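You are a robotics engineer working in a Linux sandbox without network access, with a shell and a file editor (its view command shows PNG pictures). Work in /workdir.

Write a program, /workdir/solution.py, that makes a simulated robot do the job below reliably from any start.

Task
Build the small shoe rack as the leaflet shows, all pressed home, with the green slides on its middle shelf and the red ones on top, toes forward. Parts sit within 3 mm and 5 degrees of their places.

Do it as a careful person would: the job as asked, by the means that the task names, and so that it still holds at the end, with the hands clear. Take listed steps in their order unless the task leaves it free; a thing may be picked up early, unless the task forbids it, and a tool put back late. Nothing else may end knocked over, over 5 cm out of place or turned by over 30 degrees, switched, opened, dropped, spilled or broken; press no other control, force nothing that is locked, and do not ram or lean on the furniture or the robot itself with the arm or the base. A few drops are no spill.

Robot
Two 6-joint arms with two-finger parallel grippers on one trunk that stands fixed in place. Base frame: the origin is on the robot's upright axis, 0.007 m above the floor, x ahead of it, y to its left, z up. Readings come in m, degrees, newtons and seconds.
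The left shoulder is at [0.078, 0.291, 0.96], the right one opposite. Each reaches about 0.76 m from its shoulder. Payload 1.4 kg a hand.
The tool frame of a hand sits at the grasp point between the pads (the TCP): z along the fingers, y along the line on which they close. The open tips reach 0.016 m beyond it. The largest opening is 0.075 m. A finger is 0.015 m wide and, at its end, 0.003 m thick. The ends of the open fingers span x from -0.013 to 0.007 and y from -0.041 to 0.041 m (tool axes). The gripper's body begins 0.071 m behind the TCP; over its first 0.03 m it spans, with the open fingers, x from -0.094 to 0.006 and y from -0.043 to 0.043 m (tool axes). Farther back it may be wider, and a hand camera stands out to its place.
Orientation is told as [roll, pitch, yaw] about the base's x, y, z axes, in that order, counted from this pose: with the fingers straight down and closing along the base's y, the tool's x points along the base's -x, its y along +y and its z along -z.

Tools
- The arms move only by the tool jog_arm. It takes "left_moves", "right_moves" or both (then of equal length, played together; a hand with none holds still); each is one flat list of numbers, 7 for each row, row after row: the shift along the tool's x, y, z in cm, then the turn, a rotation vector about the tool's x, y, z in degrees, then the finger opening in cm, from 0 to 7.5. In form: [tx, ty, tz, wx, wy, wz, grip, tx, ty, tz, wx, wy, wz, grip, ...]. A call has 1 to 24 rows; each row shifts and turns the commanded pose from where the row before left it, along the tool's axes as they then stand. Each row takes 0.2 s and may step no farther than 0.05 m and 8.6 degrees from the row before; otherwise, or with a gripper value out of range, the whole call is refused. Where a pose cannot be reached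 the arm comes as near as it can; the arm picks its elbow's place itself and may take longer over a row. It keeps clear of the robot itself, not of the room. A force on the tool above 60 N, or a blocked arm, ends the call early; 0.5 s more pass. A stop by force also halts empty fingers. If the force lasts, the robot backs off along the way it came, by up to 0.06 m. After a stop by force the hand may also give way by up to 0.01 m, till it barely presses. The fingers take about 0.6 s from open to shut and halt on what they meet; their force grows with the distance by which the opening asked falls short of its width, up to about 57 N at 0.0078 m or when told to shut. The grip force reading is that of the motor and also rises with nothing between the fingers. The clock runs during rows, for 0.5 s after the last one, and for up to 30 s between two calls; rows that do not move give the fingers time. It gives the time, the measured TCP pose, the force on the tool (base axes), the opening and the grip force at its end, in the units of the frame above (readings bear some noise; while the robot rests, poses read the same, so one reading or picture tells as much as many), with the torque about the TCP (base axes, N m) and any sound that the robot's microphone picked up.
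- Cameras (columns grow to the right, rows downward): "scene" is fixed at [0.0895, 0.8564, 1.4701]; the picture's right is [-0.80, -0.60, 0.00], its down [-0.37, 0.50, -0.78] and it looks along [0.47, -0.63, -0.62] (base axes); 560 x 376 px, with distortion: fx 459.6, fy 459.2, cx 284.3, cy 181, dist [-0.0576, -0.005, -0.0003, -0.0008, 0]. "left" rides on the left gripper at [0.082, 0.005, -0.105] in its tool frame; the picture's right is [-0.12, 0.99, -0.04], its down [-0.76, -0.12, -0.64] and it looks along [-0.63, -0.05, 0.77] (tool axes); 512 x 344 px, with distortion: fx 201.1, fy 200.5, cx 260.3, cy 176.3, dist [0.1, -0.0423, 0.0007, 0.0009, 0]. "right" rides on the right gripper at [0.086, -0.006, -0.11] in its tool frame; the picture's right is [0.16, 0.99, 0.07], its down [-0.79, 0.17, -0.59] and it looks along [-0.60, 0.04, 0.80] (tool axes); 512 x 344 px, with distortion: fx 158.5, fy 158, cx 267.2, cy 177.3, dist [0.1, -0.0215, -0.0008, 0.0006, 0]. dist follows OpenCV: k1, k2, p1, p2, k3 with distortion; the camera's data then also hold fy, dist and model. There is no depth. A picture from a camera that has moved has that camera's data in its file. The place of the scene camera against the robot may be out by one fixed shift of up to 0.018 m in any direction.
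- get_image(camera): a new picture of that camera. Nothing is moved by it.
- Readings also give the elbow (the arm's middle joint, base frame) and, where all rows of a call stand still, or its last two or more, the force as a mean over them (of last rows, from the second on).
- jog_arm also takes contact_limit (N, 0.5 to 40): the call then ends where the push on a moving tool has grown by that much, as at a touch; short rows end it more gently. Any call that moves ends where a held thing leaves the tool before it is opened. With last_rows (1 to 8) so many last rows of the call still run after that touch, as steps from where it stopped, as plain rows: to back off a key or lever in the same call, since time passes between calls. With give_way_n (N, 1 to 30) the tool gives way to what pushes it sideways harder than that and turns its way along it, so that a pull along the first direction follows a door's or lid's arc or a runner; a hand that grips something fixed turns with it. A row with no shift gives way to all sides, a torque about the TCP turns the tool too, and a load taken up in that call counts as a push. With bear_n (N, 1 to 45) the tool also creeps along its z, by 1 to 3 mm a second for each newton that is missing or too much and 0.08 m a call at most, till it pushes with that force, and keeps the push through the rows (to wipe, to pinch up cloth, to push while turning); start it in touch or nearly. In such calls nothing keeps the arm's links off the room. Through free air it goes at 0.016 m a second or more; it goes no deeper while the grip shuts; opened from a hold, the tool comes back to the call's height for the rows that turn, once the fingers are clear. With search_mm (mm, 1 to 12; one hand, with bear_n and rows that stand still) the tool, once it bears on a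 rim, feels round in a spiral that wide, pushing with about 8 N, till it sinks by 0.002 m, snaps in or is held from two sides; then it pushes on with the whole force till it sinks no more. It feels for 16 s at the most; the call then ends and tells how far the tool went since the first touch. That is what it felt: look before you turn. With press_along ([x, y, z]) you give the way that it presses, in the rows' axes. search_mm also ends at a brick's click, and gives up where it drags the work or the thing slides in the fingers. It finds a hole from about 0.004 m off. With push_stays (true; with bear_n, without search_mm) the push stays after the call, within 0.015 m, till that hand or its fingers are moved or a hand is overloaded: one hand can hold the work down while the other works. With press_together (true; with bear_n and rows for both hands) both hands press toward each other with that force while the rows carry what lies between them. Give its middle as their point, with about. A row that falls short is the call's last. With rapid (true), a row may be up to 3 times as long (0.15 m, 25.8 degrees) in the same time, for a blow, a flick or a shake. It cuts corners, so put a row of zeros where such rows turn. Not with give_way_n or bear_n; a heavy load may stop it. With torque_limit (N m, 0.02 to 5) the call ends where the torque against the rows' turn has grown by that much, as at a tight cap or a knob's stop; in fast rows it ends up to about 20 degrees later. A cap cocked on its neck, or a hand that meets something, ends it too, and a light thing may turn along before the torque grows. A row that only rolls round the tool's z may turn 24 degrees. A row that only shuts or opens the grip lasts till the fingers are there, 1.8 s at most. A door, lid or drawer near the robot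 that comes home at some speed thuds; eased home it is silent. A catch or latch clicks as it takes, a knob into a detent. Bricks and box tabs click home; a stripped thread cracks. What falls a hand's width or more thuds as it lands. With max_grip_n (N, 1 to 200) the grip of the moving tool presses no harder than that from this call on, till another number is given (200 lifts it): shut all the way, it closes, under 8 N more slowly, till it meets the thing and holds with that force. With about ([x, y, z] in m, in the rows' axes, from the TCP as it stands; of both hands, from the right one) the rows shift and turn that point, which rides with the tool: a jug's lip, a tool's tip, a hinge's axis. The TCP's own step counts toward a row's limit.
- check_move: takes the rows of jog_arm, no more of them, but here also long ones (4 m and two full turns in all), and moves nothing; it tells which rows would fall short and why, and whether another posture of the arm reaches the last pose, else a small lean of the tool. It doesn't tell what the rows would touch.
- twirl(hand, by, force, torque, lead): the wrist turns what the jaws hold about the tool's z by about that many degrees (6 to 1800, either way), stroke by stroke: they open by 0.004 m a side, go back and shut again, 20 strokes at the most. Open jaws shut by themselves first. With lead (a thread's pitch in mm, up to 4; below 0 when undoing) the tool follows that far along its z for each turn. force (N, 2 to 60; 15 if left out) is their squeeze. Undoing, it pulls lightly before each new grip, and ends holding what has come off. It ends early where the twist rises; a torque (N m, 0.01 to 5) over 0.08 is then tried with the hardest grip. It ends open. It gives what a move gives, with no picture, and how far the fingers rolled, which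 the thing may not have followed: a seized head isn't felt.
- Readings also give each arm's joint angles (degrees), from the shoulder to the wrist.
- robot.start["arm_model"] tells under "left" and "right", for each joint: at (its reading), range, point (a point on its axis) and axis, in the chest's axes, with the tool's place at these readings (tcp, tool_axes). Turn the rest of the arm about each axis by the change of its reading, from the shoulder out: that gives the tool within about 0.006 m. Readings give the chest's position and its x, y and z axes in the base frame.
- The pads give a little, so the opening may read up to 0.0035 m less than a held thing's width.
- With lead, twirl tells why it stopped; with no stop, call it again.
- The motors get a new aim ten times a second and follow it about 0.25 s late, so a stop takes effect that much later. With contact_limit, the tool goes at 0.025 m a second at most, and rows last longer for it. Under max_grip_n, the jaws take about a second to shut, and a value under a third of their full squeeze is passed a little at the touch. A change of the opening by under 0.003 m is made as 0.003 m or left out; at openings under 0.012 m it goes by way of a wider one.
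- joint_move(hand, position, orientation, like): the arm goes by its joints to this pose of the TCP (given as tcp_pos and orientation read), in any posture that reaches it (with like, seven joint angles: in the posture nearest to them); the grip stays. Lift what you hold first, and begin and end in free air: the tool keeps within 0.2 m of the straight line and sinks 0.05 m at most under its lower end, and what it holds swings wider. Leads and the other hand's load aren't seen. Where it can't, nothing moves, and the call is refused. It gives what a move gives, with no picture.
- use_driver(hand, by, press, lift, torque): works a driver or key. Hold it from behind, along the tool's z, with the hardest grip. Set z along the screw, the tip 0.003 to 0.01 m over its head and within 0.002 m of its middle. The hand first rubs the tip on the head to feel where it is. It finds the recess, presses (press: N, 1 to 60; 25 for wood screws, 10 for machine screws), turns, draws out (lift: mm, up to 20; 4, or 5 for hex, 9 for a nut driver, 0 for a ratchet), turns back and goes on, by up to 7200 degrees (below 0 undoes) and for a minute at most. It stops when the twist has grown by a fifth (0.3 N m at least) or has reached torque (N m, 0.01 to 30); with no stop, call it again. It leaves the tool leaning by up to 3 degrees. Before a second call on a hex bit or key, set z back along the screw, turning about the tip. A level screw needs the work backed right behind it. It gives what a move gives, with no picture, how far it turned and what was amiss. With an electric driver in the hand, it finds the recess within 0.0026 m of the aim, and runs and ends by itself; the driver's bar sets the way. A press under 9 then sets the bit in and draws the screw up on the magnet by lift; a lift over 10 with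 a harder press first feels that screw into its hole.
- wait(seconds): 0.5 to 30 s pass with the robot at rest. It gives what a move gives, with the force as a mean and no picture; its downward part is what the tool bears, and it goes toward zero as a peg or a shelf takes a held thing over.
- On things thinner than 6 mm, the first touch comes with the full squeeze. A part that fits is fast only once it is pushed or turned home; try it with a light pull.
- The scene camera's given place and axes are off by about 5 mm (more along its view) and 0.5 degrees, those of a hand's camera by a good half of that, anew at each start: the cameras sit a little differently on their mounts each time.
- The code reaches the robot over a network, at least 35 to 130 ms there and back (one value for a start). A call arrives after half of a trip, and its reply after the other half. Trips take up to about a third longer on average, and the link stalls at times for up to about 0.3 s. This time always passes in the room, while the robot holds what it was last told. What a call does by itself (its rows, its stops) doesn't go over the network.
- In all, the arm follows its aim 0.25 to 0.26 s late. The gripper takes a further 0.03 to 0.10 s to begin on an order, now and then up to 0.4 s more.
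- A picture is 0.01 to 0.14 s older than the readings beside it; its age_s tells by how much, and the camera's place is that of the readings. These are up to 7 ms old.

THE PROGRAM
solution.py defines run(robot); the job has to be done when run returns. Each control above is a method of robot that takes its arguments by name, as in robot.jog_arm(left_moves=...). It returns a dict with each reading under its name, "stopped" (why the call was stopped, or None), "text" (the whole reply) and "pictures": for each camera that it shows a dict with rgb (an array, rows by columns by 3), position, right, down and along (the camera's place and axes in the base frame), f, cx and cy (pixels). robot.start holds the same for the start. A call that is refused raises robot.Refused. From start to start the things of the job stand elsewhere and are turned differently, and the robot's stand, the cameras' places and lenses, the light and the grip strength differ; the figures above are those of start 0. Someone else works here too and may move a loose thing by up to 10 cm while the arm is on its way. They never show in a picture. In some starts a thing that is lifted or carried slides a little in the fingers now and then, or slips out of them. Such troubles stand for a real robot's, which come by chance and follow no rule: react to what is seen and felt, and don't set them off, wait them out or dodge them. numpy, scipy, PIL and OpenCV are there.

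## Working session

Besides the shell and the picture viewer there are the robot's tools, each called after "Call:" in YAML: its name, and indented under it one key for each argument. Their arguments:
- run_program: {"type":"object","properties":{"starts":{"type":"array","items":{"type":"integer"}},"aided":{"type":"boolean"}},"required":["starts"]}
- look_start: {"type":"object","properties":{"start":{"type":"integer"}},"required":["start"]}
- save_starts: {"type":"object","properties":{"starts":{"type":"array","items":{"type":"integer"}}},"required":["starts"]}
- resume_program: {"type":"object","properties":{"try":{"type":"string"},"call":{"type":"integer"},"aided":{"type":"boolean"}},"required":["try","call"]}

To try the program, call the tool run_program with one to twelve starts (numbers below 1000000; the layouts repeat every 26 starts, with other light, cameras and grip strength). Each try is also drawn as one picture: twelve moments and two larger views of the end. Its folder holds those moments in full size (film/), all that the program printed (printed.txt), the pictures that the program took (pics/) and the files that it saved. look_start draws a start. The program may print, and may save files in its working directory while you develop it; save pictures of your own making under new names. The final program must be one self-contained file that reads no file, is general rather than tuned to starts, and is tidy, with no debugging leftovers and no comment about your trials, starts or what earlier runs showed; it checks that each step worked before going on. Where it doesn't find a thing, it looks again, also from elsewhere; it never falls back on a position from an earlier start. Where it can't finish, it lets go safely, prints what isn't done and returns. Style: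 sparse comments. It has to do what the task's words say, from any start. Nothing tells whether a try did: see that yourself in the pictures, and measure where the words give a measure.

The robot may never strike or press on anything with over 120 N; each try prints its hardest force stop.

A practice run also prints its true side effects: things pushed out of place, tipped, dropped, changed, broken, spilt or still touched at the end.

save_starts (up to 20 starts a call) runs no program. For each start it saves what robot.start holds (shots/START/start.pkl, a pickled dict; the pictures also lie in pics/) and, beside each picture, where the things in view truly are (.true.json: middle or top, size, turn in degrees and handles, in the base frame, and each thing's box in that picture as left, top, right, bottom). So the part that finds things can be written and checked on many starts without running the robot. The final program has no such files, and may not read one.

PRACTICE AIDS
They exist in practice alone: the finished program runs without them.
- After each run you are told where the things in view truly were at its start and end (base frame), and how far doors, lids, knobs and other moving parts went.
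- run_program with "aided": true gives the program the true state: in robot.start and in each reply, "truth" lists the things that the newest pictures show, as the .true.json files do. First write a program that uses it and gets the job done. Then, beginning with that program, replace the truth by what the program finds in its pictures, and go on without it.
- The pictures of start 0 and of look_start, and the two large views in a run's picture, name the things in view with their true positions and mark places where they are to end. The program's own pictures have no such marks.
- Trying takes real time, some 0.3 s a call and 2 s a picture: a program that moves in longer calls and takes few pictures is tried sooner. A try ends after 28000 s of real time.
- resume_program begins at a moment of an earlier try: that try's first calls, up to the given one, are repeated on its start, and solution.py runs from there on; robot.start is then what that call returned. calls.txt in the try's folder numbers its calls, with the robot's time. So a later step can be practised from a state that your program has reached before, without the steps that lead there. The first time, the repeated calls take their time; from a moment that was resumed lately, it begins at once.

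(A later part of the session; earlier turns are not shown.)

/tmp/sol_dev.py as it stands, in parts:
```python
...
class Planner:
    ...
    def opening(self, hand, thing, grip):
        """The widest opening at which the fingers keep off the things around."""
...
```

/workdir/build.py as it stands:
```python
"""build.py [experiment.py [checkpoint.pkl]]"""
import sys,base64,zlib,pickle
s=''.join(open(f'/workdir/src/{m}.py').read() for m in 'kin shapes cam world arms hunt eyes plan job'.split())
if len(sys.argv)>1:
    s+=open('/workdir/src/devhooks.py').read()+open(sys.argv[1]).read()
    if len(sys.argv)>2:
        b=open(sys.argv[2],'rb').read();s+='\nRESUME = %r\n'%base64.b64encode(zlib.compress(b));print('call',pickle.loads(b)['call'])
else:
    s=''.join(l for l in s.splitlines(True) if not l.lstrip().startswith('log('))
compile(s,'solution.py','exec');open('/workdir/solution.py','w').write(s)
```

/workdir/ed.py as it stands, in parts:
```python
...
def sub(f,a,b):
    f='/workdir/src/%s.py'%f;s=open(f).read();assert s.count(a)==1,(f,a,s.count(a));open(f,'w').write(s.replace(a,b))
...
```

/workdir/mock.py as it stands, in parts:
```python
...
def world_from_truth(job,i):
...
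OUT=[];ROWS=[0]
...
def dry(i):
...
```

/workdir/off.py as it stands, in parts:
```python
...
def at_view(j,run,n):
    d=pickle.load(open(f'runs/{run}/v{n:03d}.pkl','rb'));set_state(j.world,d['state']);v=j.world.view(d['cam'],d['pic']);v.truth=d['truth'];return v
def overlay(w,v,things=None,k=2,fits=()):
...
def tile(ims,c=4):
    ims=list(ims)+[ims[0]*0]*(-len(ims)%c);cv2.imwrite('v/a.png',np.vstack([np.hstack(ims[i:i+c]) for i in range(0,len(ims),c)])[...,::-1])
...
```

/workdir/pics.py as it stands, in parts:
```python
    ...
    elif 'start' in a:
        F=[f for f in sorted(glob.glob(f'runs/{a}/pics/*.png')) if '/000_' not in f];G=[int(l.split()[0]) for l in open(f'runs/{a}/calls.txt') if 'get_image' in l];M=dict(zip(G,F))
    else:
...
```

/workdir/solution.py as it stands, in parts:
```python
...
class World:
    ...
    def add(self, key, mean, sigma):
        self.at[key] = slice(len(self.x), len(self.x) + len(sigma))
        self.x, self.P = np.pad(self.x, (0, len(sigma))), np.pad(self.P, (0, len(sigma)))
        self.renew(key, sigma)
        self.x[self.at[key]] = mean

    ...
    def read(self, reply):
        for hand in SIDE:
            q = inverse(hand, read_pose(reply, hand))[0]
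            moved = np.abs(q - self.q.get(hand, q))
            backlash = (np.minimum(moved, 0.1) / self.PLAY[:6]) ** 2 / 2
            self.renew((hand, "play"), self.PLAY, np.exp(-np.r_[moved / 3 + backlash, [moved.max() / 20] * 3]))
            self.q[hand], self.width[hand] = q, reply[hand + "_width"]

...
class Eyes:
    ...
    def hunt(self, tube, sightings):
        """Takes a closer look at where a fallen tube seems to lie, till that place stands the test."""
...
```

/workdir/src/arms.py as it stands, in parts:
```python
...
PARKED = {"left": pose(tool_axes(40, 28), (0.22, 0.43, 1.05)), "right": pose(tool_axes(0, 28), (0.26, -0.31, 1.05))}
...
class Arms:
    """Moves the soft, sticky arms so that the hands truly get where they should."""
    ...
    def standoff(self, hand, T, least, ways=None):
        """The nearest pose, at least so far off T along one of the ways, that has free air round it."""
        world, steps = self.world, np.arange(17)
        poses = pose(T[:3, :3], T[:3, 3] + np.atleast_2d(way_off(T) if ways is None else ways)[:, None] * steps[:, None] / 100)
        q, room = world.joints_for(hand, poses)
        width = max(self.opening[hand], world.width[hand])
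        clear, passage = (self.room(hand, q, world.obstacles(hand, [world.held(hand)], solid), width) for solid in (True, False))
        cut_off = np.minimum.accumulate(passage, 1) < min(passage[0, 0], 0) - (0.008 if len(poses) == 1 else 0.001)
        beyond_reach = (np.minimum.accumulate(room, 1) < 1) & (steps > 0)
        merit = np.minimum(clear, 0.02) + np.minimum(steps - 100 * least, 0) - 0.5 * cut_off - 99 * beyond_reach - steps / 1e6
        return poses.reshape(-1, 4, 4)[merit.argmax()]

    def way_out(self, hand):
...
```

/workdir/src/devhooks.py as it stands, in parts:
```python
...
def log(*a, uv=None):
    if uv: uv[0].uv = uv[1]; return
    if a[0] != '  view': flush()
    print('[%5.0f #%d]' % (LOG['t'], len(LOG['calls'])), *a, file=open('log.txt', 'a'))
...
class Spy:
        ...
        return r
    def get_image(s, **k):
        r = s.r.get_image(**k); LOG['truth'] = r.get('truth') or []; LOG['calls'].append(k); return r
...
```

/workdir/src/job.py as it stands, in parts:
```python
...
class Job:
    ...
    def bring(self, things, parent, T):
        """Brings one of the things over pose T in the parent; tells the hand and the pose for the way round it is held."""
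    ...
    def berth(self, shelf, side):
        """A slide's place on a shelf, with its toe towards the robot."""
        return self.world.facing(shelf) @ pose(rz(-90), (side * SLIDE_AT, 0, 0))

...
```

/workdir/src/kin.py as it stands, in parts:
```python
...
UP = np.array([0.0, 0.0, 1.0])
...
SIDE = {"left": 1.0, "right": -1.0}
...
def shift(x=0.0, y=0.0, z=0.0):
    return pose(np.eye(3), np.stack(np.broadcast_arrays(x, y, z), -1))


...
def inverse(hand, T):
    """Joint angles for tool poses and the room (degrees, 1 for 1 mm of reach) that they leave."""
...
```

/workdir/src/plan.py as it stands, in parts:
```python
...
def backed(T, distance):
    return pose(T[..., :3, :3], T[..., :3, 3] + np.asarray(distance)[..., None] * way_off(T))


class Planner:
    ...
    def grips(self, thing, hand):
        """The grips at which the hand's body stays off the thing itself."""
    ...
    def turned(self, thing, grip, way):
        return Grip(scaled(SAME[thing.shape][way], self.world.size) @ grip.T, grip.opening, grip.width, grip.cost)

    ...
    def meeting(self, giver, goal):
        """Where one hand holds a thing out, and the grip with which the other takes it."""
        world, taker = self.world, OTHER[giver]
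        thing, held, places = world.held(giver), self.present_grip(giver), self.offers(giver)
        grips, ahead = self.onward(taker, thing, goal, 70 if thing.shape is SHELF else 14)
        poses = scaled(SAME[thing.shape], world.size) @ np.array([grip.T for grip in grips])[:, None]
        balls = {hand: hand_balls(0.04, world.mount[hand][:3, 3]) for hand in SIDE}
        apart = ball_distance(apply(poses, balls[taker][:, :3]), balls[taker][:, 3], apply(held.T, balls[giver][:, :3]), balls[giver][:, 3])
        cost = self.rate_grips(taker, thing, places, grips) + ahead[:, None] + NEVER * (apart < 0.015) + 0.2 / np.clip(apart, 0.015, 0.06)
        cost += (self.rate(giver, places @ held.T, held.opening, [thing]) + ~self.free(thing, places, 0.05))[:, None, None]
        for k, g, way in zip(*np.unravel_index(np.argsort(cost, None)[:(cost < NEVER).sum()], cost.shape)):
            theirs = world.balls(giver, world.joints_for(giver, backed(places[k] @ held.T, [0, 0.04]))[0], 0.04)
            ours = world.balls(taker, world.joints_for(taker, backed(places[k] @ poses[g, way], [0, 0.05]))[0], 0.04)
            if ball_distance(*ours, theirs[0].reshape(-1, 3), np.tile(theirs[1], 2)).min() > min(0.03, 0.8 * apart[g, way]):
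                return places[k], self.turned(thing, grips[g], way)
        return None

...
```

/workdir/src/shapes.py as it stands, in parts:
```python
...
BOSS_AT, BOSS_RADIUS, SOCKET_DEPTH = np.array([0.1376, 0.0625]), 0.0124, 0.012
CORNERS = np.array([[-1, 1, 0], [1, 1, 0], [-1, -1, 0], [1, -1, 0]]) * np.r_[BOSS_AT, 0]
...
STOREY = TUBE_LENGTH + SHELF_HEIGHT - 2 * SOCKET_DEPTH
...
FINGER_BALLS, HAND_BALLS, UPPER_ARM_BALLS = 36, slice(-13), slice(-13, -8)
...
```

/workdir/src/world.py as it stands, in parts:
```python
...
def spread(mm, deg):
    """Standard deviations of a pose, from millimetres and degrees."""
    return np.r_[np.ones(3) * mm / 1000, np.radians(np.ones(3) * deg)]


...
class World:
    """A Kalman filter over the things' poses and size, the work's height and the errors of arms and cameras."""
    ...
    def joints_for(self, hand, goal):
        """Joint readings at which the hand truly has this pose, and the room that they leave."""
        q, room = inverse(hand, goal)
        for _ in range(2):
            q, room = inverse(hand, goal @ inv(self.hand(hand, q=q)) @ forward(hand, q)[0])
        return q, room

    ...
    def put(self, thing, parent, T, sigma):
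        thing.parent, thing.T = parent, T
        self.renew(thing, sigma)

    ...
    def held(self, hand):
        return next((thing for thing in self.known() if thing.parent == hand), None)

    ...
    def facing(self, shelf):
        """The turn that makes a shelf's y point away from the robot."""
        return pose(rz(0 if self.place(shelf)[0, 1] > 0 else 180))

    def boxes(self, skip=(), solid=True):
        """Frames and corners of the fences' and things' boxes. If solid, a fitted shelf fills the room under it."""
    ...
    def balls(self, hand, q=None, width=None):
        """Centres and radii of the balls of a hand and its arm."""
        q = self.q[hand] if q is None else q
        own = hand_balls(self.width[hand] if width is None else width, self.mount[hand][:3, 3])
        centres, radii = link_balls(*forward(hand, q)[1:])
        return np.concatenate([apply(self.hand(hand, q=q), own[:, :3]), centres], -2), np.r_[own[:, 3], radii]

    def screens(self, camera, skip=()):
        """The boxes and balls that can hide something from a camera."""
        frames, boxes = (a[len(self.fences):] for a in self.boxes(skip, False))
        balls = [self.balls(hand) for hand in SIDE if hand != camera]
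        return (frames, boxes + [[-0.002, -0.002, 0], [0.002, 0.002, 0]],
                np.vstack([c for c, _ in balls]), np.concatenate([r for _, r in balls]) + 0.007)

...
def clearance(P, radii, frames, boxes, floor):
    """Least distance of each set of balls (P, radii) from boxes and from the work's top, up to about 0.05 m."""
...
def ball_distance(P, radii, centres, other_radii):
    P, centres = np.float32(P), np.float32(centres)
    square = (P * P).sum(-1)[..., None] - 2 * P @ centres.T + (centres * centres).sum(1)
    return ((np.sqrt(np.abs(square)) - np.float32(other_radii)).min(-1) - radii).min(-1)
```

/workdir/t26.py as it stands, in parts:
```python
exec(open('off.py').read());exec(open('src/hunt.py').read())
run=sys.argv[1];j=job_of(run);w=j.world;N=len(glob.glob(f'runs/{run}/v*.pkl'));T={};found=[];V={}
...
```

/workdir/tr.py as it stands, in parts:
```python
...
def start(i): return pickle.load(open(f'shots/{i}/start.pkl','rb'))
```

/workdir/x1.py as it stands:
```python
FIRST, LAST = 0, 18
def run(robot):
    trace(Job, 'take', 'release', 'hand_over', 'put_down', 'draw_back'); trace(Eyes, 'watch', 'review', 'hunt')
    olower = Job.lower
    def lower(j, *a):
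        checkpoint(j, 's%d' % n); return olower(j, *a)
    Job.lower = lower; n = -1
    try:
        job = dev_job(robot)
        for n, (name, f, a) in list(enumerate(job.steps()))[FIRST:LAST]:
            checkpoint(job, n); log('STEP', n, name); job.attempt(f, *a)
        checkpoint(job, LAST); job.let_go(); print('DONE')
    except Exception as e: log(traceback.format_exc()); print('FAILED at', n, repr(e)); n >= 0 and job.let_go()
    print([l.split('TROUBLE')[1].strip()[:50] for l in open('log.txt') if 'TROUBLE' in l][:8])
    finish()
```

```bash
cd /workdir && cp solution.py old/solution_058.py && python - <<'E'
s=open('solution.py').read()
R=lambda m: open(f'src/{m}.py').read()
for m in 'kin shapes cam world arms eyes plan job devhooks'.split(): print(m, R(m) in s, end='; ')
a=s.index(R('arms'))+len(R('arms')); b=s.index(R('eyes'))
open('src/hunt.py','w').write(s[a:b])
E
python build.py x1.py; cmp solution.py old/solution_058.py && echo same; wc -l src/hunt.py; rm -rf runs/0[0-5]*/* ; find . -type f | wc -l; du -sh .; cat dev.py mock.py ed.py sheet.py; ls shots/* | head -8; ls shots | tr '\n' ' '
```

```text
kin True; shapes True; cam True; world True; arms True; eyes True; plan True; job True; devhooks True; same
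108 src/hunt.py
492
111M	.
import pickle,json,sys,os,glob,time
PIXEL_CENTRE=0.0
for _m in os.environ.get('MODS','kin cam').split(): exec(compile(open(f'/workdir/src/{_m}.py').read(),f'src/{_m}.py','exec'))
from tr import truth,start
np.set_printoptions(precision=4,suppress=True,linewidth=170)
def tpose(t,top=True):
    return pose(rz(t['yaw']),[*t['centre'][:2],t['foot_top_z'][1 if top else 0]])
def thing(T,n): return [t for t in T if n in t['name']]
def grid(ims,n):
    ims=list(ims);ims+=[ims[0]*0]*(-len(ims)%n)
    return np.vstack([np.hstack(ims[i:i+n]) for i in range(0,len(ims),n)])
def show(im,name='a'): cv2.imwrite(f'/workdir/v/{name}.png',np.ascontiguousarray(im[...,::-1] if im.ndim==3 else im))
def rect(v,T,hx,hy,res):
    X,Y=np.meshgrid(np.arange(-hx,hx,res),np.arange(hy,-hy,-res))
    uv,ok=v.project(apply(T,np.stack([X,Y,0*X],-1)))
    return cv2.remap(v.rgb,uv.astype(np.float32),None,cv2.INTER_CUBIC)*ok[...,None].astype(np.uint8)
COL=[(200,0,0),(0,140,0),(0,0,220),(200,120,0),(150,0,150),(0,150,150),(0,0,0)]
def plot(series,w=250,h=230,title='',line=True):
    im=np.full((h,w,3),255,np.uint8);A=np.vstack([np.c_[a,b] for a,b in series]);lo,hi=A.min(0),A.max(0)+1e-9
    f=lambda p:np.int32((p-lo)/(hi-lo)*[w-45,30-h]+[38,h-18])
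    o=f(np.zeros(2));cv2.line(im,(int(o[0]),0),(int(o[0]),h),(200,)*3);cv2.line(im,(0,int(o[1])),(w,int(o[1])),(200,)*3)
    for k,(a,b) in enumerate(series):
        p=f(np.c_[a,b])
        if line: cv2.polylines(im,[p],False,COL[k%7],1,cv2.LINE_AA)
        for u in p: cv2.circle(im,tuple(u),2,COL[k%7],-1)
    for t,u in(('%.2g'%lo[0],(30,h-4)),('%.2g'%hi[0],(w-35,h-4)),('%.2g'%lo[1],(0,h-18)),('%.2g'%hi[1],(0,12)),(title,(w//2,12))): cv2.putText(im,t,u,0,.38,(0,0,0))
    return im
"""Kinematic dry run of the planner on the true layouts."""
import os,sys
os.environ['MODS']='kin shapes cam world arms hunt eyes plan job';os.environ['OMP_NUM_THREADS']=os.environ['OPENBLAS_NUM_THREADS']='1'
exec(open('dev.py').read())
def log(*a,**k): pass
def mm(v): return v
pd=mm
def world_from_truth(job,i):
    w=job.world;T=truth(i);s=thing(T,'blue')[0]['size'][0]/.3
    w.x[w.at['size']]=s;w.x[w.at['floor']]=thing(T,'blue')[0]['foot_top_z'][0]
    for sh,c in zip(w.shelves,('blue','cream','pink')):
        sh.name,sh.colour=c+' shelf',c;t=thing(T,c)[0];w.put(sh,None,pose(rz(t['yaw']),[*t['centre'][:2],w.floor+.03*s]),spread(1,1))
    B=thing(T,'block') or (i<14 and thing(truth(i+26),'block'))
    B=tpose(B[0],0) if B else w.place(w.shelves[0])@w.facing(w.shelves[0])@shift(y=-.168);B[2,3]=w.floor
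    w.put(w.block,None,B,spread(1,1))
    L=thing(T,'green')+thing(T,'red')
    if len(L)<4:
        for j in (i+26,i-26):
            if 0<=j<40: L+=[t for t in thing(truth(j),'slide') if min(length(np.subtract(t['centre'],u['centre'])[:2]) for u in L)>.05]
    for sl in w.slides:
        t=next((t for t in L if sl.colour in t['name']),None)
        if t: L.remove(t);w.put(sl,None,pose(rz(t['yaw']),[*t['centre'][:2],w.floor]),spread(1,1))
        else: sl.done=True
    w.mark_out()
    for h in SIDE: w.mask_hand(w.lens[h]);w.q[h]=job.arms.aim[h]=inverse(h,lookout(h,2))[0]
OUT=[];ROWS=[0]
def send(a,paths,**k):
    for h,p in paths.items(): a.aim[h]=a.world.q[h]=np.array(p[-1]);ROWS[0]+=len(p)+2.5
    for h in paths:
        if a.opening[h]>0: a.world.width[h]=a.opening[h]
Arms.send=send;Arms.STICKING=np.zeros(6)
def press(a,P,m):
    a.snaps+=1;f=min(19/np.abs(yielding(h,a.world.q[h],p)).max() for h,p in P.items())*len(P)
    if f<28: OUT.append('(%dN)'%f)
Arms.press=press
Eyes.look=lambda e,c,t,w=0: {u.root() for u in t}
otake=Job.take
def take(j,hand,th,grip):
    og=j.arms.grip
    def g(h,o,f=0): og(h,o);j.world.width[h]=o or grip.width-.001
    j.arms.grip=g
    try: otake(j,hand,th,grip)
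    finally: del j.arms.grip
    H=j.world.hand(hand);OUT.append('%s%d'%(hand[0],(180-tilt_of(H))*(1 if H[2,0]<.01 else -1)))
Job.take=take
def dry(i):
    job=Job(type('R',(),dict(start=start(i))));world_from_truth(job,i);OUT.clear();ROWS[0]=0;t=time.time()
    for name,f,a in job.steps():
        job.arms.snaps=0
        for k in range(2):
            try: f(*a);break
            except Trouble as e: OUT.append('<%s>'%e)
            except IndexError: OUT.append('<none>');break
        else: break
        OUT.append('|' if 'tube' not in name else '')
    print(i,' '.join(filter(None,OUT)),'%.0fs sim %.0fs cpu'%(ROWS[0]*.2,time.time()-t),flush=True)
    return job
if __name__=='__main__':
    for i in map(int,sys.argv[1:]): dry(i)
import re
def sub(f,a,b):
    f='/workdir/src/%s.py'%f;s=open(f).read();assert s.count(a)==1,(f,a,s.count(a));open(f,'w').write(s.replace(a,b))
def setdef(f,name,text):
    """Replaces a function or method (text '' removes it)."""
    f='/workdir/src/%s.py'%f;s=open(f).read()
    m=list(re.finditer(r'^(|    )def %s\(.*\n(?:\1 .*\n|\n(?=\n*\1 ))*'%name,s,re.M));assert len(m)==1,(name,len(m));m=m[0]
    text=text.lstrip('\n');open(f,'w').write(s[:m.start()]+text+(s[m.end():] if text else s[m.end():].lstrip('\n')))
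import sys,cv2,numpy as np,glob
ims=[];cols=2;W=800
for a in sys.argv[1:]:
    if a.startswith('c='): cols=int(a[2:]);W=1600//cols
    elif 'start' in a: d='runs/'+a
    else: ims.append(cv2.imread('%s/o%03d.jpg'%(d,int(a))))
ims=[cv2.resize(i,(W,W*344//512),interpolation=cv2.INTER_AREA) for i in ims];ims+=[ims[0]*0]*(-len(ims)%cols)
cv2.imwrite('v/a.png',np.vstack([np.hstack(ims[i:i+cols]) for i in range(0,len(ims),cols)]))
shots/0:
pics
start.pkl

shots/1:
pics
start.pkl

0 1 10 11 12 13 14 15 16 17 18 19 2 20 206 21 22 23 24 25 26 27 28 29 3 30 31 32 33 34 35 36 37 38 39 4 5 55 6 7 8 9 
```

```bash
cd /workdir && cat > lg.sh <<'E'
# lg.sh run from to [v]
if [ -z "$4" ]; then F="  view"; else F=XXXX; fi
awk -v a=$2 -v b=$3 '{t=substr($0,2,5)+0} t>=a && t<=b' runs/$1/log.txt | grep -v "CHECKPOINT\|$F" | grep -v "view [0-9]* [a-z]* *$" | cut -c1-150
E
cat > ps.py <<'E'
"""ps.py run t0 t1 [cams] [cols]: the program's pictures between two times"""
import sys,glob,cv2,numpy as np
d='runs/'+sys.argv[1];a,b=map(float,sys.argv[2:4]);cams=sys.argv[4] if len(sys.argv)>4 else 'left right scene';c=int(sys.argv[5]) if len(sys.argv)>5 else 5
G=[(int(l.split()[0]),float(l.split()[1])) for l in open(d+'/calls.txt') if 'get_image' in l]
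F=[f for f in sorted(glob.glob(d+'/pics/*.png'),key=lambda f:int(f.split('/')[-1].split('_')[0])) if '/000_' not in f]
print(len(G),len(F));ims=[];W=1600//c
for (n,t),f in zip(G,F):
    cam=f.split('_')[-1][:-4]
    if a<=t<=b and cam in cams:
        im=cv2.imread(f);im=cv2.resize(im if cam=='scene' else im[::-1,::-1],(W,W*344//512),interpolation=cv2.INTER_AREA)
        cv2.putText(im,'%d %ds %s'%(n,t,cam[0]),(3,14),0,.5,(0,255,255),1);ims.append(im)
ims+=[ims[0]*0]*(-len(ims)%c)
cv2.imwrite('v/a.png',np.vstack([np.hstack(ims[i:i+c]) for i in range(0,len(ims),c)]))
E
cat tr.py; ls shots/0/pics shots/206/pics shots/22/pics; find shots -name "*.true.json" | wc -l; grep -n "def hand_balls" -B12 -A40 src/shapes.py; grep -n "def boxes" -A22 src/world.py; grep -n "rng =" src/*.py
```

```text
import json,pickle,numpy as np
def truth(i):
    out=[]
    for c in ('scene','left','right'):
        for t in json.load(open(f'shots/{i}/pics/000_{c}.true.json'))['things']:
            if not any(o['name']==t['name'] and o['centre']==t['centre'] for o in out): out.append(t)
    return out
def start(i): return pickle.load(open(f'shots/{i}/start.pkl','rb'))
shots/0/pics:
000_left.json
000_left.png
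000_left.true.json
000_right.json
000_right.png
000_right.true.json
000_scene.json
000_scene.png
000_scene.true.json

shots/206/pics:

shots/22/pics:
000_left.json
000_left.png
000_left.true.json
000_right.json
000_right.png
000_right.true.json
000_scene.json
000_scene.png
000_scene.true.json
120
149-def hand_pieces(width):
150-    """Convex pieces of a hand that its own camera sees."""
151-    pieces = [box_corners((-0.094, -0.052, -0.094), (0.006, 0.052, -0.066)),
152-              box_corners((-0.08, -0.04, -0.16), (-0.004, 0.04, -0.09))]
153-    for side in (1, -1):
154-        y = side * width / 2
155-        cuts = np.array([[[back, y, z], [FINGER_FRONT, y, z], [FINGER_FRONT, y + side * thick, z]]
156-                         for z, back, thick in zip(FINGER_Z, FINGER_BACK, FINGER_THICK)])
157-        pieces += [cuts[:4].reshape(-1, 3), cuts[3:].reshape(-1, 3)]
158-    return pieces
159-
160-
161:def hand_balls(width, camera):
162-    """Balls (x, y, z, radius) that fill a hand."""
163-    balls = []
164-    for z in (0.0135, 0.005, -0.006, -0.019, -0.035, -0.057):
165-        back, thick = np.interp(z, FINGER_Z, FINGER_BACK), np.interp(z, FINGER_Z, FINGER_THICK)
166-        for x, r in ((FINGER_FRONT - thick / 2, thick / 2), (back / 2, thick / 3), (back + thick / 4, thick / 4)):
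167-            balls += [[x, side * (width / 2 + r), z, r + 0.001] for side in (1, -1)]
168-    balls += [[x, y, -0.085, 0.018] for x in (-0.08, -0.044, -0.008) for y in (-0.034, 0, 0.034)]
169-    balls += [[-0.087, y, -0.075, 0.011] for y in (-0.045, 0.045)]
170-    balls += [[-0.044, 0, z, 0.036] for z in (-0.11, -0.14)]
171-    balls += [[*(camera + [0.006, 0, -0.016]), 0.02]]
172-    balls += [[x, camera[1] / 2, -0.127, 0.01] for x in (0.01, 0.035, 0.06)]
173-    return np.array(balls)
174-
175-
176-def link_balls(joints, axes):
177-    """Centres and radii of balls that fill an arm's links."""
178-    _, shoulder, elbow, fore, wrist, _ = np.moveaxis(joints, -2, 0)
179-    ahead, motor = unit(fore - elbow), 0.06 * axes[..., 4, :]
180-    crook = elbow + 0.045 * ahead + 0.05 * np.cross(ahead, axes[..., 1, :])
181-    centres = [shoulder + t * (elbow - shoulder) for t in (0.2, 0.4, 0.6, 0.8, 1)]
182-    centres += [crook + t * (fore - crook) for t in (0, 0.25, 0.5, 0.75, 1)]
183-    centres += [wrist, wrist + motor, (fore + wrist) / 2 + motor]
184-    return np.stack(centres, -2), np.array([0.046] * 7 + [0.04] * 6)
246:    def boxes(self, skip=(), solid=True):
247-        """Frames and corners of the fences' and things' boxes. If solid, a fitted shelf fills the room under it."""
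248-        pairs = list(self.fences)
249-        for thing in self.known():
250-            if thing not in skip:
251-                under = STOREY * (solid and thing.shape is SHELF and isinstance(thing.parent, Thing))
252-                pairs += zip(itertools.repeat(self.place(thing)), (thing.shape.boxes - [under * UP, 0 * UP]) * self.size)
253-        return inv(np.array([T for T, _ in pairs])), np.array([box for _, box in pairs])
254-
255-    def top(self, P):
256-        """The height of the shelf, block or work under each point."""
257-        heights = np.full(P.shape[:-1], self.floor)
258-        for thing in filter(Thing.placed, self.shelves + [self.block]):
259-            corner = thing.shape.points.max(0) * self.size
260-            local = apply(inv(self.place(thing)), P)
261-            over = (np.abs(local[..., :2]) < corner[:2]).all(-1) & (local[..., 2] > corner[2])
262-            heights = np.maximum(heights, over * (P[..., 2] - local[..., 2] + corner[2]))
263-        return heights
264-
265-    def borne(self, T):
266-        """Whether there is something to lie on close under a pose."""
267-        return T[2, 3] - self.top(T[:3, 3] + ring(0.02, 0.01)).max() < 0.045
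268-
src/hunt.py:56:        world, rng = self.world, self.world.rng
src/world.py:36:        self.rng = np.random.default_rng(0)
```

```bash
cd /workdir && cat > mock2.py <<'E'
"""Dry run that reports where the arm's body or load passes close to something."""
import sys;A=sys.argv;sys.argv=A[:1]
exec(open('mock.py').read().split("if __name__")[0])
osend=send
def send2(a,paths,*r,**k):
    w=a.world
    for h,p in paths.items():
        P=np.vstack([a.aim[h],p]);q=np.vstack([np.linspace(u,v,6) for u,v in zip(P,P[1:])])
        c,rad=w.balls(h,q,max(a.opening[h],w.width[h]));held=[t for t in w.things if t.parent in SIDE]
        b=clearance(c[:,FINGER_BALLS:],rad[FINGER_BALLS:],*w.boxes(held,False),0)
        names=[sys._getframe(n).f_code.co_name for n in (1,2,3)]
        if b.min()<LIM and 'press' not in names:
            i=b.argmin();ball=np.argmin([clearance(c[i,j:j+1],rad[j:j+1],*w.boxes(held,False),0) for j in range(FINGER_BALLS,len(rad))])
            if min(b[0],b[-1])>b.min()+0.002 or b.min()<0.004: OUT.append('[%s %s b%d %.0f>%.0f>%.0f]'%(h[0],'/'.join(names[::-1]),ball,*(1000*np.array([b[0],b.min(),b[-1]]))))
    osend(a,paths)
LIM=0.008;Arms.send=send2
oinit=World.__init__
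def init(w,*a): oinit(w,*a);w.rng=np.random.default_rng(int(A[1]))
World.__init__=init
for i in map(int,A[2:]): dry(i)
E
(python mock2.py 1 $(seq 0 12) > /tmp/m1.txt 2>&1 &  python mock2.py 1 $(seq 13 25) > /tmp/m2.txt 2>&1; wait); cat /tmp/m1.txt /tmp/m2.txt
```

```text
Still running in the background as job /tmp/bash_jobs.1000/1a45115bf5db (pid 11427).
```

```bash
sleep 200; cat /tmp/m1.txt /tmp/m2.txt; nproc; free -m | head -2
```

```text
0 r41 l29 r17 l11 r45 | l40 | l14 l25 | r53 (25N) l42 r35 l24 | | l14 r89 | r14 l57 | r32 l45 | | | 494s sim 60s cpu
1 [r fetch/park/travel b21 32>-17>-17] l53 [r lower/watch/travel b21 -17>-17>54] (27N) r29 [r fetch/park/travel b21 54>-17>-17] l23 [r lower/watch/travel b21 -17>-17>54] r17 [r fetch/park/travel b21 54>-17>-17] l14 [r bring/park/travel b22 -17>-23>-23] [r take/take/travel b22 -23>-23>34] r90 [r push/park/travel b21 52>-17>-17] [r fit/push/travel b21 -17>-17>54] | [r fetch/park/travel b21 54>-17>-17] l14 l37 [r lower/watch/travel b21 -17>-17>50] | r24 r52 | [r fetch/park/travel b21 54>-17>-17] l71 [r lower/watch/travel b21 -17>-17>54] (25N) r41 [r fetch/park/travel b21 52>-17>-17] l42 [r lower/watch/travel b21 -17>-17>54] r29 | | r14 l89 [r bring/park/travel b22 24>-23>-23] [r lower/watch/travel b22 -23>-23>40] [r push/park/travel b21 40>-17>-17] [r fit/push/travel b21 -17>-17>47] | [r fetch/park/travel b21 47>-17>-17] l48 [r lower/watch/travel b21 -17>-17>45] | r0 r49 r72 | | | 508s sim 55s cpu
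2 l47 r41 l17 r11 l14 r41 | r48 | r14 r33 | l78 (27N) r65 l36 r29 | | r14 l90 | l14 l60 | l24 r57 | | | 526s sim 66s cpu
3 l47 l29 l24 l11 l41 | l24 l25 | r24 l14 | l72 l42 l42 l30 | | r14 l89 | r14 l48 | l0 l44 | | | 529s sim 54s cpu
4 l47 r47 r17 l17 r14 l90 | l14 l15 l56 | r24 l40 | l77 r71 (26N) r42 l35 | | l14 r89 | l52 l72 | r14 l60 | | | 553s sim 53s cpu
5 l41 r29 l17 r11 l41 | r32 | l24 l0 r32 | l72 r41 l36 r23 | | r14 l89 | l14 l56 | r0 r44 | | | 506s sim 56s cpu
6 l29 r29 l11 r11 l17 | l14 l25 | r24 r41 | l30 r29 l24 r29 | | r14 l89 | l48 | r-20 l40 | | | 484s sim 72s cpu
7 r41 l29 r11 r23 l44 | r14 r33 | l32 r32 | r59 l48 r29 r35 | | r14 l89 | l14 r48 | r44 r41 | | | 535s sim 63s cpu
8 l35 r11 l11 r11 r41 | l32 | r24 | l47 r30 l29 r36 | | l14 r89 | l44 | r0 r48 | | | 440s sim 38s cpu
9 l29 r23 l11 r11 r41 | r24 l32 | r-20 r33 | l47 r36 l23 l47 | | l14 r89 | l14 l45 | l32 l49 | | | 516s sim 55s cpu
10 l41 l30 l17 l11 l41 | l24 | r14 l32 | l60 l30 r29 l24 | | r14 l89 | r14 l48 | l14 l41 | | | 491s sim 52s cpu
11 l17 r17 l11 r11 l26 | l32 | l14 l25 | l48 r35 l24 r23 | | r14 l89 | r0 r45 | r24 l44 | | | 500s sim 85s cpu
12 r29 l29 r11 l11 l14 r41 | r14 r33 | r38 r14 r25 | r53 l42 r29 r47 | | r14 l90 | l14 r48 | l0 r48 | | | 554s sim 63s cpu
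13 l41 r35 l11 r11 l36 | l14 l33 | l36 l41 | l78 r41 l36 r29 | | r14 l89 | r24 l53 | r14 l61 | | | 526s sim 69s cpu
14 r41 r29 r17 r11 r0 | l14 r24 | r36 r0 r25 | r72 (27N) r48 r42 r36 | | l14 r89 | r48 | l14 r44 | | | 529s sim 64s cpu
15 l41 l29 l18 l11 l44 | l24 | r14 l24 | l53 (26N) l41 l36 l24 | | l14 r89 | r32 l45 | l24 l37 | | | 498s sim 53s cpu
16 l35 r17 l11 r11 l-12 | l32 | r24 | l60 r35 l30 r23 | | r44 | l48 | r48 | | | 410s sim 34s cpu
17 l23 l17 l11 l11 l-6 | l14 | r14 l15 | l42 l30 l30 l42 | | r14 l89 | l14 l41 | r32 l41 | | | 489s sim 77s cpu
18 r35 l29 r17 l11 l-6 | l14 l33 | r24 l15 | r41 l48 r29 l30 | | r14 l89 | l48 | r14 l40 | | | 490s sim 81s cpu
19 r41 r17 l17 r11 r-17 | r25 | r0 r15 | r59 (27N) r29 r41 r23 | | r14 l90 | l14 r48 | l32 r40 | | | 525s sim 67s cpu
20 r59 r41 r23 r11 r14 l90 | r36 | l14 r32 | r72 (25N) r72 r48 r30 | | l14 r89 | l32 r48 | r46 | | | 530s sim 45s cpu
21 l29 l17 l11 l11 l14 | l14 | r24 l14 | l48 l24 r29 l24 | | r14 l89 | r14 l48 | l24 l37 | | | 503s sim 50s cpu
22 l29 l18 l11 l11 l32 | l14 | r40 l14 | l42 l23 l30 l41 | | r14 l89 | r14 l44 | l24 l33 | | | 504s sim 54s cpu
23 l59 (27N) l36 l29 l11 l14 r90 | r14 r48 | r24 l24 | r65 l66 r35 l30 | | r14 l89 | l52 | l48 | | | 488s sim 40s cpu
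24 l41 l41 l11 l11 l-3 | l14 l25 | r0 l24 | l54 l36 l42 l30 | | r14 l89 | l14 l41 | r14 l44 | | | 513s sim 79s cpu
25 [r fetch/park/travel b21 32>-4>-4] l29 [r lower/watch/travel b21 -4>-4>54] r29 [r fetch/park/travel b21 54>-4>-4] l11 [r lower/watch/travel b21 -4>-4>37] [r fetch/park/travel b21 37>-4>-4] l11 [r lower/watch/travel b21 -4>-4>43] r41 [r push/park/travel b21 53>-4>-4] [r fit/push/travel b21 -4>-4>54] | [r fetch/park/travel b21 54>-4>-4] l24 [r lower/watch/travel b21 -4>-4>41] | [r fetch/park/travel b21 41>-4>-4] l32 l25 [r lower/watch/travel b21 -4>-4>54] | [r fetch/park/travel b21 54>-4>-4] l47 [r lower/watch/travel b21 -4>-4>54] r60 [r fetch/park/travel b21 47>-4>-4] l35 [r lower/watch/travel b21 -4>-4>41] [r fetch/park/travel b21 41>-4>-4] l29 [r lower/watch/travel b21 -4>-4>50] | | [r fetch/park/travel b21 50>-4>-4] l14 [r bring/park/travel b22 -4>-8>-8] [r take/take/travel b22 -8>-8>50] r89 [r push/park/travel b21 54>-4>-4] [r fit/push/travel b21 -4>-4>49] | r14 [r fetch/park/travel b21 46>-4>-4] l48 [r lower/watch/travel b21 -4>-4>37] | r14 [r fetch/park/travel b21 33>-4>-4] l40 [r lower/watch/travel b21 -4>-4>47] | | | 510s sim 166s cpu
2
               total        used        free      shared  buff/cache   available
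Mem:            3983         339        3461          13         418        3643
```

```bash
cd /workdir && cat > mock3.py <<'E'
"""mock3.py seeds layout.. : only the pink shelf's step"""
import sys
exec(open('mock2.py').read().split("oinit=")[0])
def upto(i,seed,step=13):
    job=Job(type('R',(),dict(start=start(i))));world_from_truth(job,i);w=job.world;w.rng=np.random.default_rng(seed)
    T=iter(w.tubes)
    for b,a in zip(w.shelves,w.shelves[1:]):
        for c in CORNERS: t=next(T);w.put(t,b,w.facing(b)@shift(*c-SOCKET_DEPTH*UP),spread(.3,.15));t.done=True
        if b is w.shelves[0]: w.put(a,b,w.facing(b)@shift(z=STOREY),spread(.3,.15));a.done=True
    for s,side in zip([s for s in w.slides if s.colour=='green'],(1,-1)): w.put(s,w.shelves[1],job.berth(w.shelves[1],side),spread(.3,.15));s.done=True
    for h in SIDE: w.q[h]=job.arms.aim[h]=inverse(h,PARKED[h])[0]
    return job
for i in map(int,A[2:]):
  for seed in range(int(A[1])):
    job=upto(i,seed);w=job.world;OUT.clear();t=time.time()
    try: job.bring([w.shelves[2]],w.shelves[1],w.facing(w.shelves[1])@shift(z=STOREY))
    except Trouble as e: OUT.append('<%s>'%e)
    print(i,seed,' '.join(OUT),'%.0f'%(time.time()-t),flush=True)
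E
(timeout 500 python mock3.py 30 24 > /tmp/m1.txt 2>&1 &  timeout 500 python mock3.py 30 22 > /tmp/m2.txt 2>&1; wait); wc -l /tmp/m[12].txt; tail -1 /tmp/m1.txt; cat /tmp/m1.txt /tmp/m2.txt | grep "\[\|<"
```

```text
  30 /tmp/m1.txt
  30 /tmp/m2.txt
  60 total
24 29 r14 l90 2
24 1 r14 [l take/take/glide b2 21>2>25] l90 2
24 10 r14 [l take/take/glide b15 13>-13>25] l90 2
24 16 r14 [l take/take/glide b9 21>4>23] l90 2
24 21 r14 [l take/take/glide b9 21>6>25] l90 3
22 1 r14 [l take/take/glide b15 17>-16>27] l90 2
22 5 r14 [l take/take/glide b16 25>-10>32] l90 2
22 8 r14 [l take/take/glide b16 25>-8>23] l90 2
22 11 r14 [l take/take/glide b15 13>-15>26] l90 4
22 14 r14 [l take/take/glide b15 17>-16>22] l90 2
22 19 r14 [l take/take/glide b16 9>-7>22] l90 3
22 21 r14 [l take/take/glide b16 22>-12>26] l90 2
22 27 r14 [l take/take/glide b16 16>-8>22] l90 7
```

```bash
cd /workdir && cp -r src old/src14 && python - <<'E'
from ed import *
sub('arms','''        beyond_reach = (np.minimum.accumulate(room, 1) < 1) & (steps > 0)
        merit = np.minimum(clear, 0.02) + np.minimum(steps - 100 * least, 0) - 0.5 * cut_off - 99 * beyond_reach - steps / 1e6
        return poses.reshape(-1, 4, 4)[merit.argmax()]
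''','''        body = world.body_room(hand, q, [world.held(hand)])
        ramming = np.minimum.accumulate(body, 1) < min(body[0, 0] - 0.004, 0.008)
        beyond_reach = (np.minimum.accumulate(room, 1) < 1) & (steps > 0)
        merit = np.minimum(clear, 0.02) + np.minimum(steps - 100 * least, 0) - steps / 1e6
        return poses.reshape(-1, 4, 4)[np.argmax(merit - 0.5 * cut_off - 1.25 * ramming - 99 * beyond_reach)]
''')
sub('world','''    def screens(self, camera, skip=()):''','''    def body_room(self, hand, q, skip):
        """Clearance of an arm and its hand, the fingers aside."""
        centres, radii = self.balls(hand, q)
        return clearance(centres[..., FINGER_BALLS:, :], radii[FINGER_BALLS:], *self.boxes(skip, False), self.floor)

    def screens(self, camera, skip=()):''')
E
(timeout 250 python mock3.py 30 24 > /tmp/m1.txt 2>&1 &  timeout 250 python mock3.py 30 22 > /tmp/m2.txt 2>&1; wait); wc -l /tmp/m[12].txt;  cat /tmp/m1.txt /tmp/m2.txt | grep "\[\|<"
python - <<'E'
from ed import *
sub('plan','''            theirs = world.balls(giver, world.joints_for(giver, backed(places[k] @ held.T, [0, 0.04]))[0], 0.04)
            ours = world.balls(taker, world.joints_for(taker, backed(places[k] @ poses[g, way], [0, 0.05]))[0], 0.04)
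            if ball_distance(*ours, theirs[0].reshape(-1, 3), np.tile(theirs[1], 2)).min() > min(0.03, 0.8 * apart[g, way]):
                return places[k], self.turned(thing, grips[g], way)
''','''            centres, radii = world.balls(giver, world.joints_for(giver, backed(places[k] @ held.T, [0, 0.04]))[0], 0.04)
            lane = world.joints_for(taker, backed(places[k] @ poses[g, way], [0, 0.025, 0.05, 0.07]))[0]
            between = ball_distance(*world.balls(taker, lane[:3], 0.04), centres.reshape(-1, 3), np.tile(radii, 2)).min()
            if between > min(0.03, 0.8 * apart[g, way]) and world.body_room(taker, lane, [thing]).min() > 0.01:
                return places[k], self.turned(thing, grips[g], way)
''')
E
echo second; (timeout 250 python mock3.py 30 24 > /tmp/m1.txt 2>&1 &  timeout 250 python mock3.py 30 22 > /tmp/m2.txt 2>&1; wait); wc -l /tmp/m[12].txt;  cat /tmp/m1.txt /tmp/m2.txt | grep -v "r14 l[89][09] [0-9]$"
```

```text
 30 /tmp/m1.txt
 30 /tmp/m2.txt
 60 total
second
 30 /tmp/m1.txt
 30 /tmp/m2.txt
 60 total
```

```bash
cd /workdir && sed -i "s/if b.min()<LIM and 'press' not in names:/if b.min()<LIM and 'press' not in names and clearance(c[:,FINGER_BALLS:],rad[FINGER_BALLS:],*[x[len(w.fences):] for x in w.boxes(held,False)],0).min()<LIM:/" mock2.py && (timeout 560 python mock3.py 10 $(seq 0 12) > /tmp/m1.txt 2>&1 &  timeout 560 python mock3.py 10 $(seq 13 25) > /tmp/m2.txt 2>&1; wait); wc -l /tmp/m[12].txt;  cat /tmp/m1.txt /tmp/m2.txt | grep "\[\|<";  cat /tmp/m1.txt /tmp/m2.txt | awk 'NF>5'
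```

```text
 130 /tmp/m1.txt
 129 /tmp/m2.txt
 259 total
```

```bash
cd /workdir && cat > unused.py <<'E'
import ast,re,collections
s=open('solution.py').read();t=ast.parse(s);words=collections.Counter(re.findall(r'\w+',s))
names=set()
for n in ast.walk(t):
    if isinstance(n,(ast.FunctionDef,ast.ClassDef)): names.add(n.name)
    elif isinstance(n,ast.Name) and isinstance(n.ctx,ast.Store): names.add(n.id)
    elif isinstance(n,ast.Attribute) and isinstance(n.ctx,ast.Store): names.add(n.attr)
    elif isinstance(n,ast.alias): names.add(n.asname or n.name)
print('once:',[n for n in names if words[n]<2])
for f in ast.walk(t):
    if isinstance(f,ast.FunctionDef):
        st={n.id for n in ast.walk(f) if isinstance(n,ast.Name) and isinstance(n.ctx,ast.Store)}|{a.arg for a in f.args.args}
        ld={n.id for n in ast.walk(f) if isinstance(n,ast.Name) and isinstance(n.ctx,ast.Load)}
        if st-ld-{'_','self'}: print(f.name,st-ld-{'_','self'})
print('leftovers:',re.findall(r'\b(?:truth|pickle|open\(|mm\(|pd\(|log\(|sys\.|imwrite|TODO)',s),'lines',s.count('\n'),'longest',max(map(len,s.split('\n'))))
E
cat > t39.py <<'E'
"""t39.py RUN: slide errors and how far the rack moved (aided runs)"""
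import sys,pickle,glob,numpy as np
for r in sorted(glob.glob('runs/%s_*'%sys.argv[1])):
    F=sorted(glob.glob(r+'/v*.pkl'));D=[pickle.load(open(f,'rb')) for f in F];out=[];last=None
    for d in D:
        for u in d['truth']:
            if 'blue' in u['name']:
                c=np.array(u['centre'])
                if last is not None and np.abs(c-last).max()>0.008: out.append('%ds:%.0fmm'%(d['t'],1000*np.linalg.norm(c-last)))
                last=c
    T={(u['name'],tuple(np.round(u['centre'],1))):u for d in D[-6:] for u in d['truth']}.values()
    sh=[u for u in T if 'pink' in u['name']];E=[]
    if sh:
        sh=sh[0];s=sh['size'][0]/.3;a=np.radians(sh['yaw']);R=np.array([[np.cos(a),np.sin(a)],[-np.sin(a),np.cos(a)]])
        for u in T:
            if 'slide' in u['name']:
                p=R@np.subtract(u['centre'],sh['centre'])[:2];E.append('%.1f'%(1000*np.hypot(abs(p[0])-.056*s,p[1])))
    print(r[5:],E,out)
E
cat > mkc.py <<'E'
"""mkc.py RUN VIEW STEP [LAST]: resume build from a view"""
import sys,pickle,glob,os,numpy as np
run,n,step=sys.argv[1],int(sys.argv[2]),int(sys.argv[3]);last=int(sys.argv[4]) if len(sys.argv)>4 else 18
c=pickle.load(open(f'runs/{run}/c{step}.pkl','rb'));d=pickle.load(open(f'runs/{run}/v{n:03d}.pkl','rb'));s=d['state']
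c['state'],c['call']=s,d['call'];held=[t[2] for t in s['things']]
c['arms'].update(aim=dict(s['q']),adrift={'left','right'},opening={h:0 if h in held else min(s['width'][h],.075) for h in s['q']},snaps=0,stopped=None)
pickle.dump(c,open('/tmp/c.pkl','wb'));open('/tmp/x.py','w').write(open('x1.py').read().replace('FIRST, LAST = 0, 18','FIRST, LAST = %d, %d'%(step,last)))
os.system('python build.py /tmp/x.py /tmp/c.pkl')
E
python build.py && python unused.py && cp solution.py old/final_a.py && python build.py x1.py
```

```text
once: []
leftovers: ['log(', 'log('] lines 2311 longest 146
```

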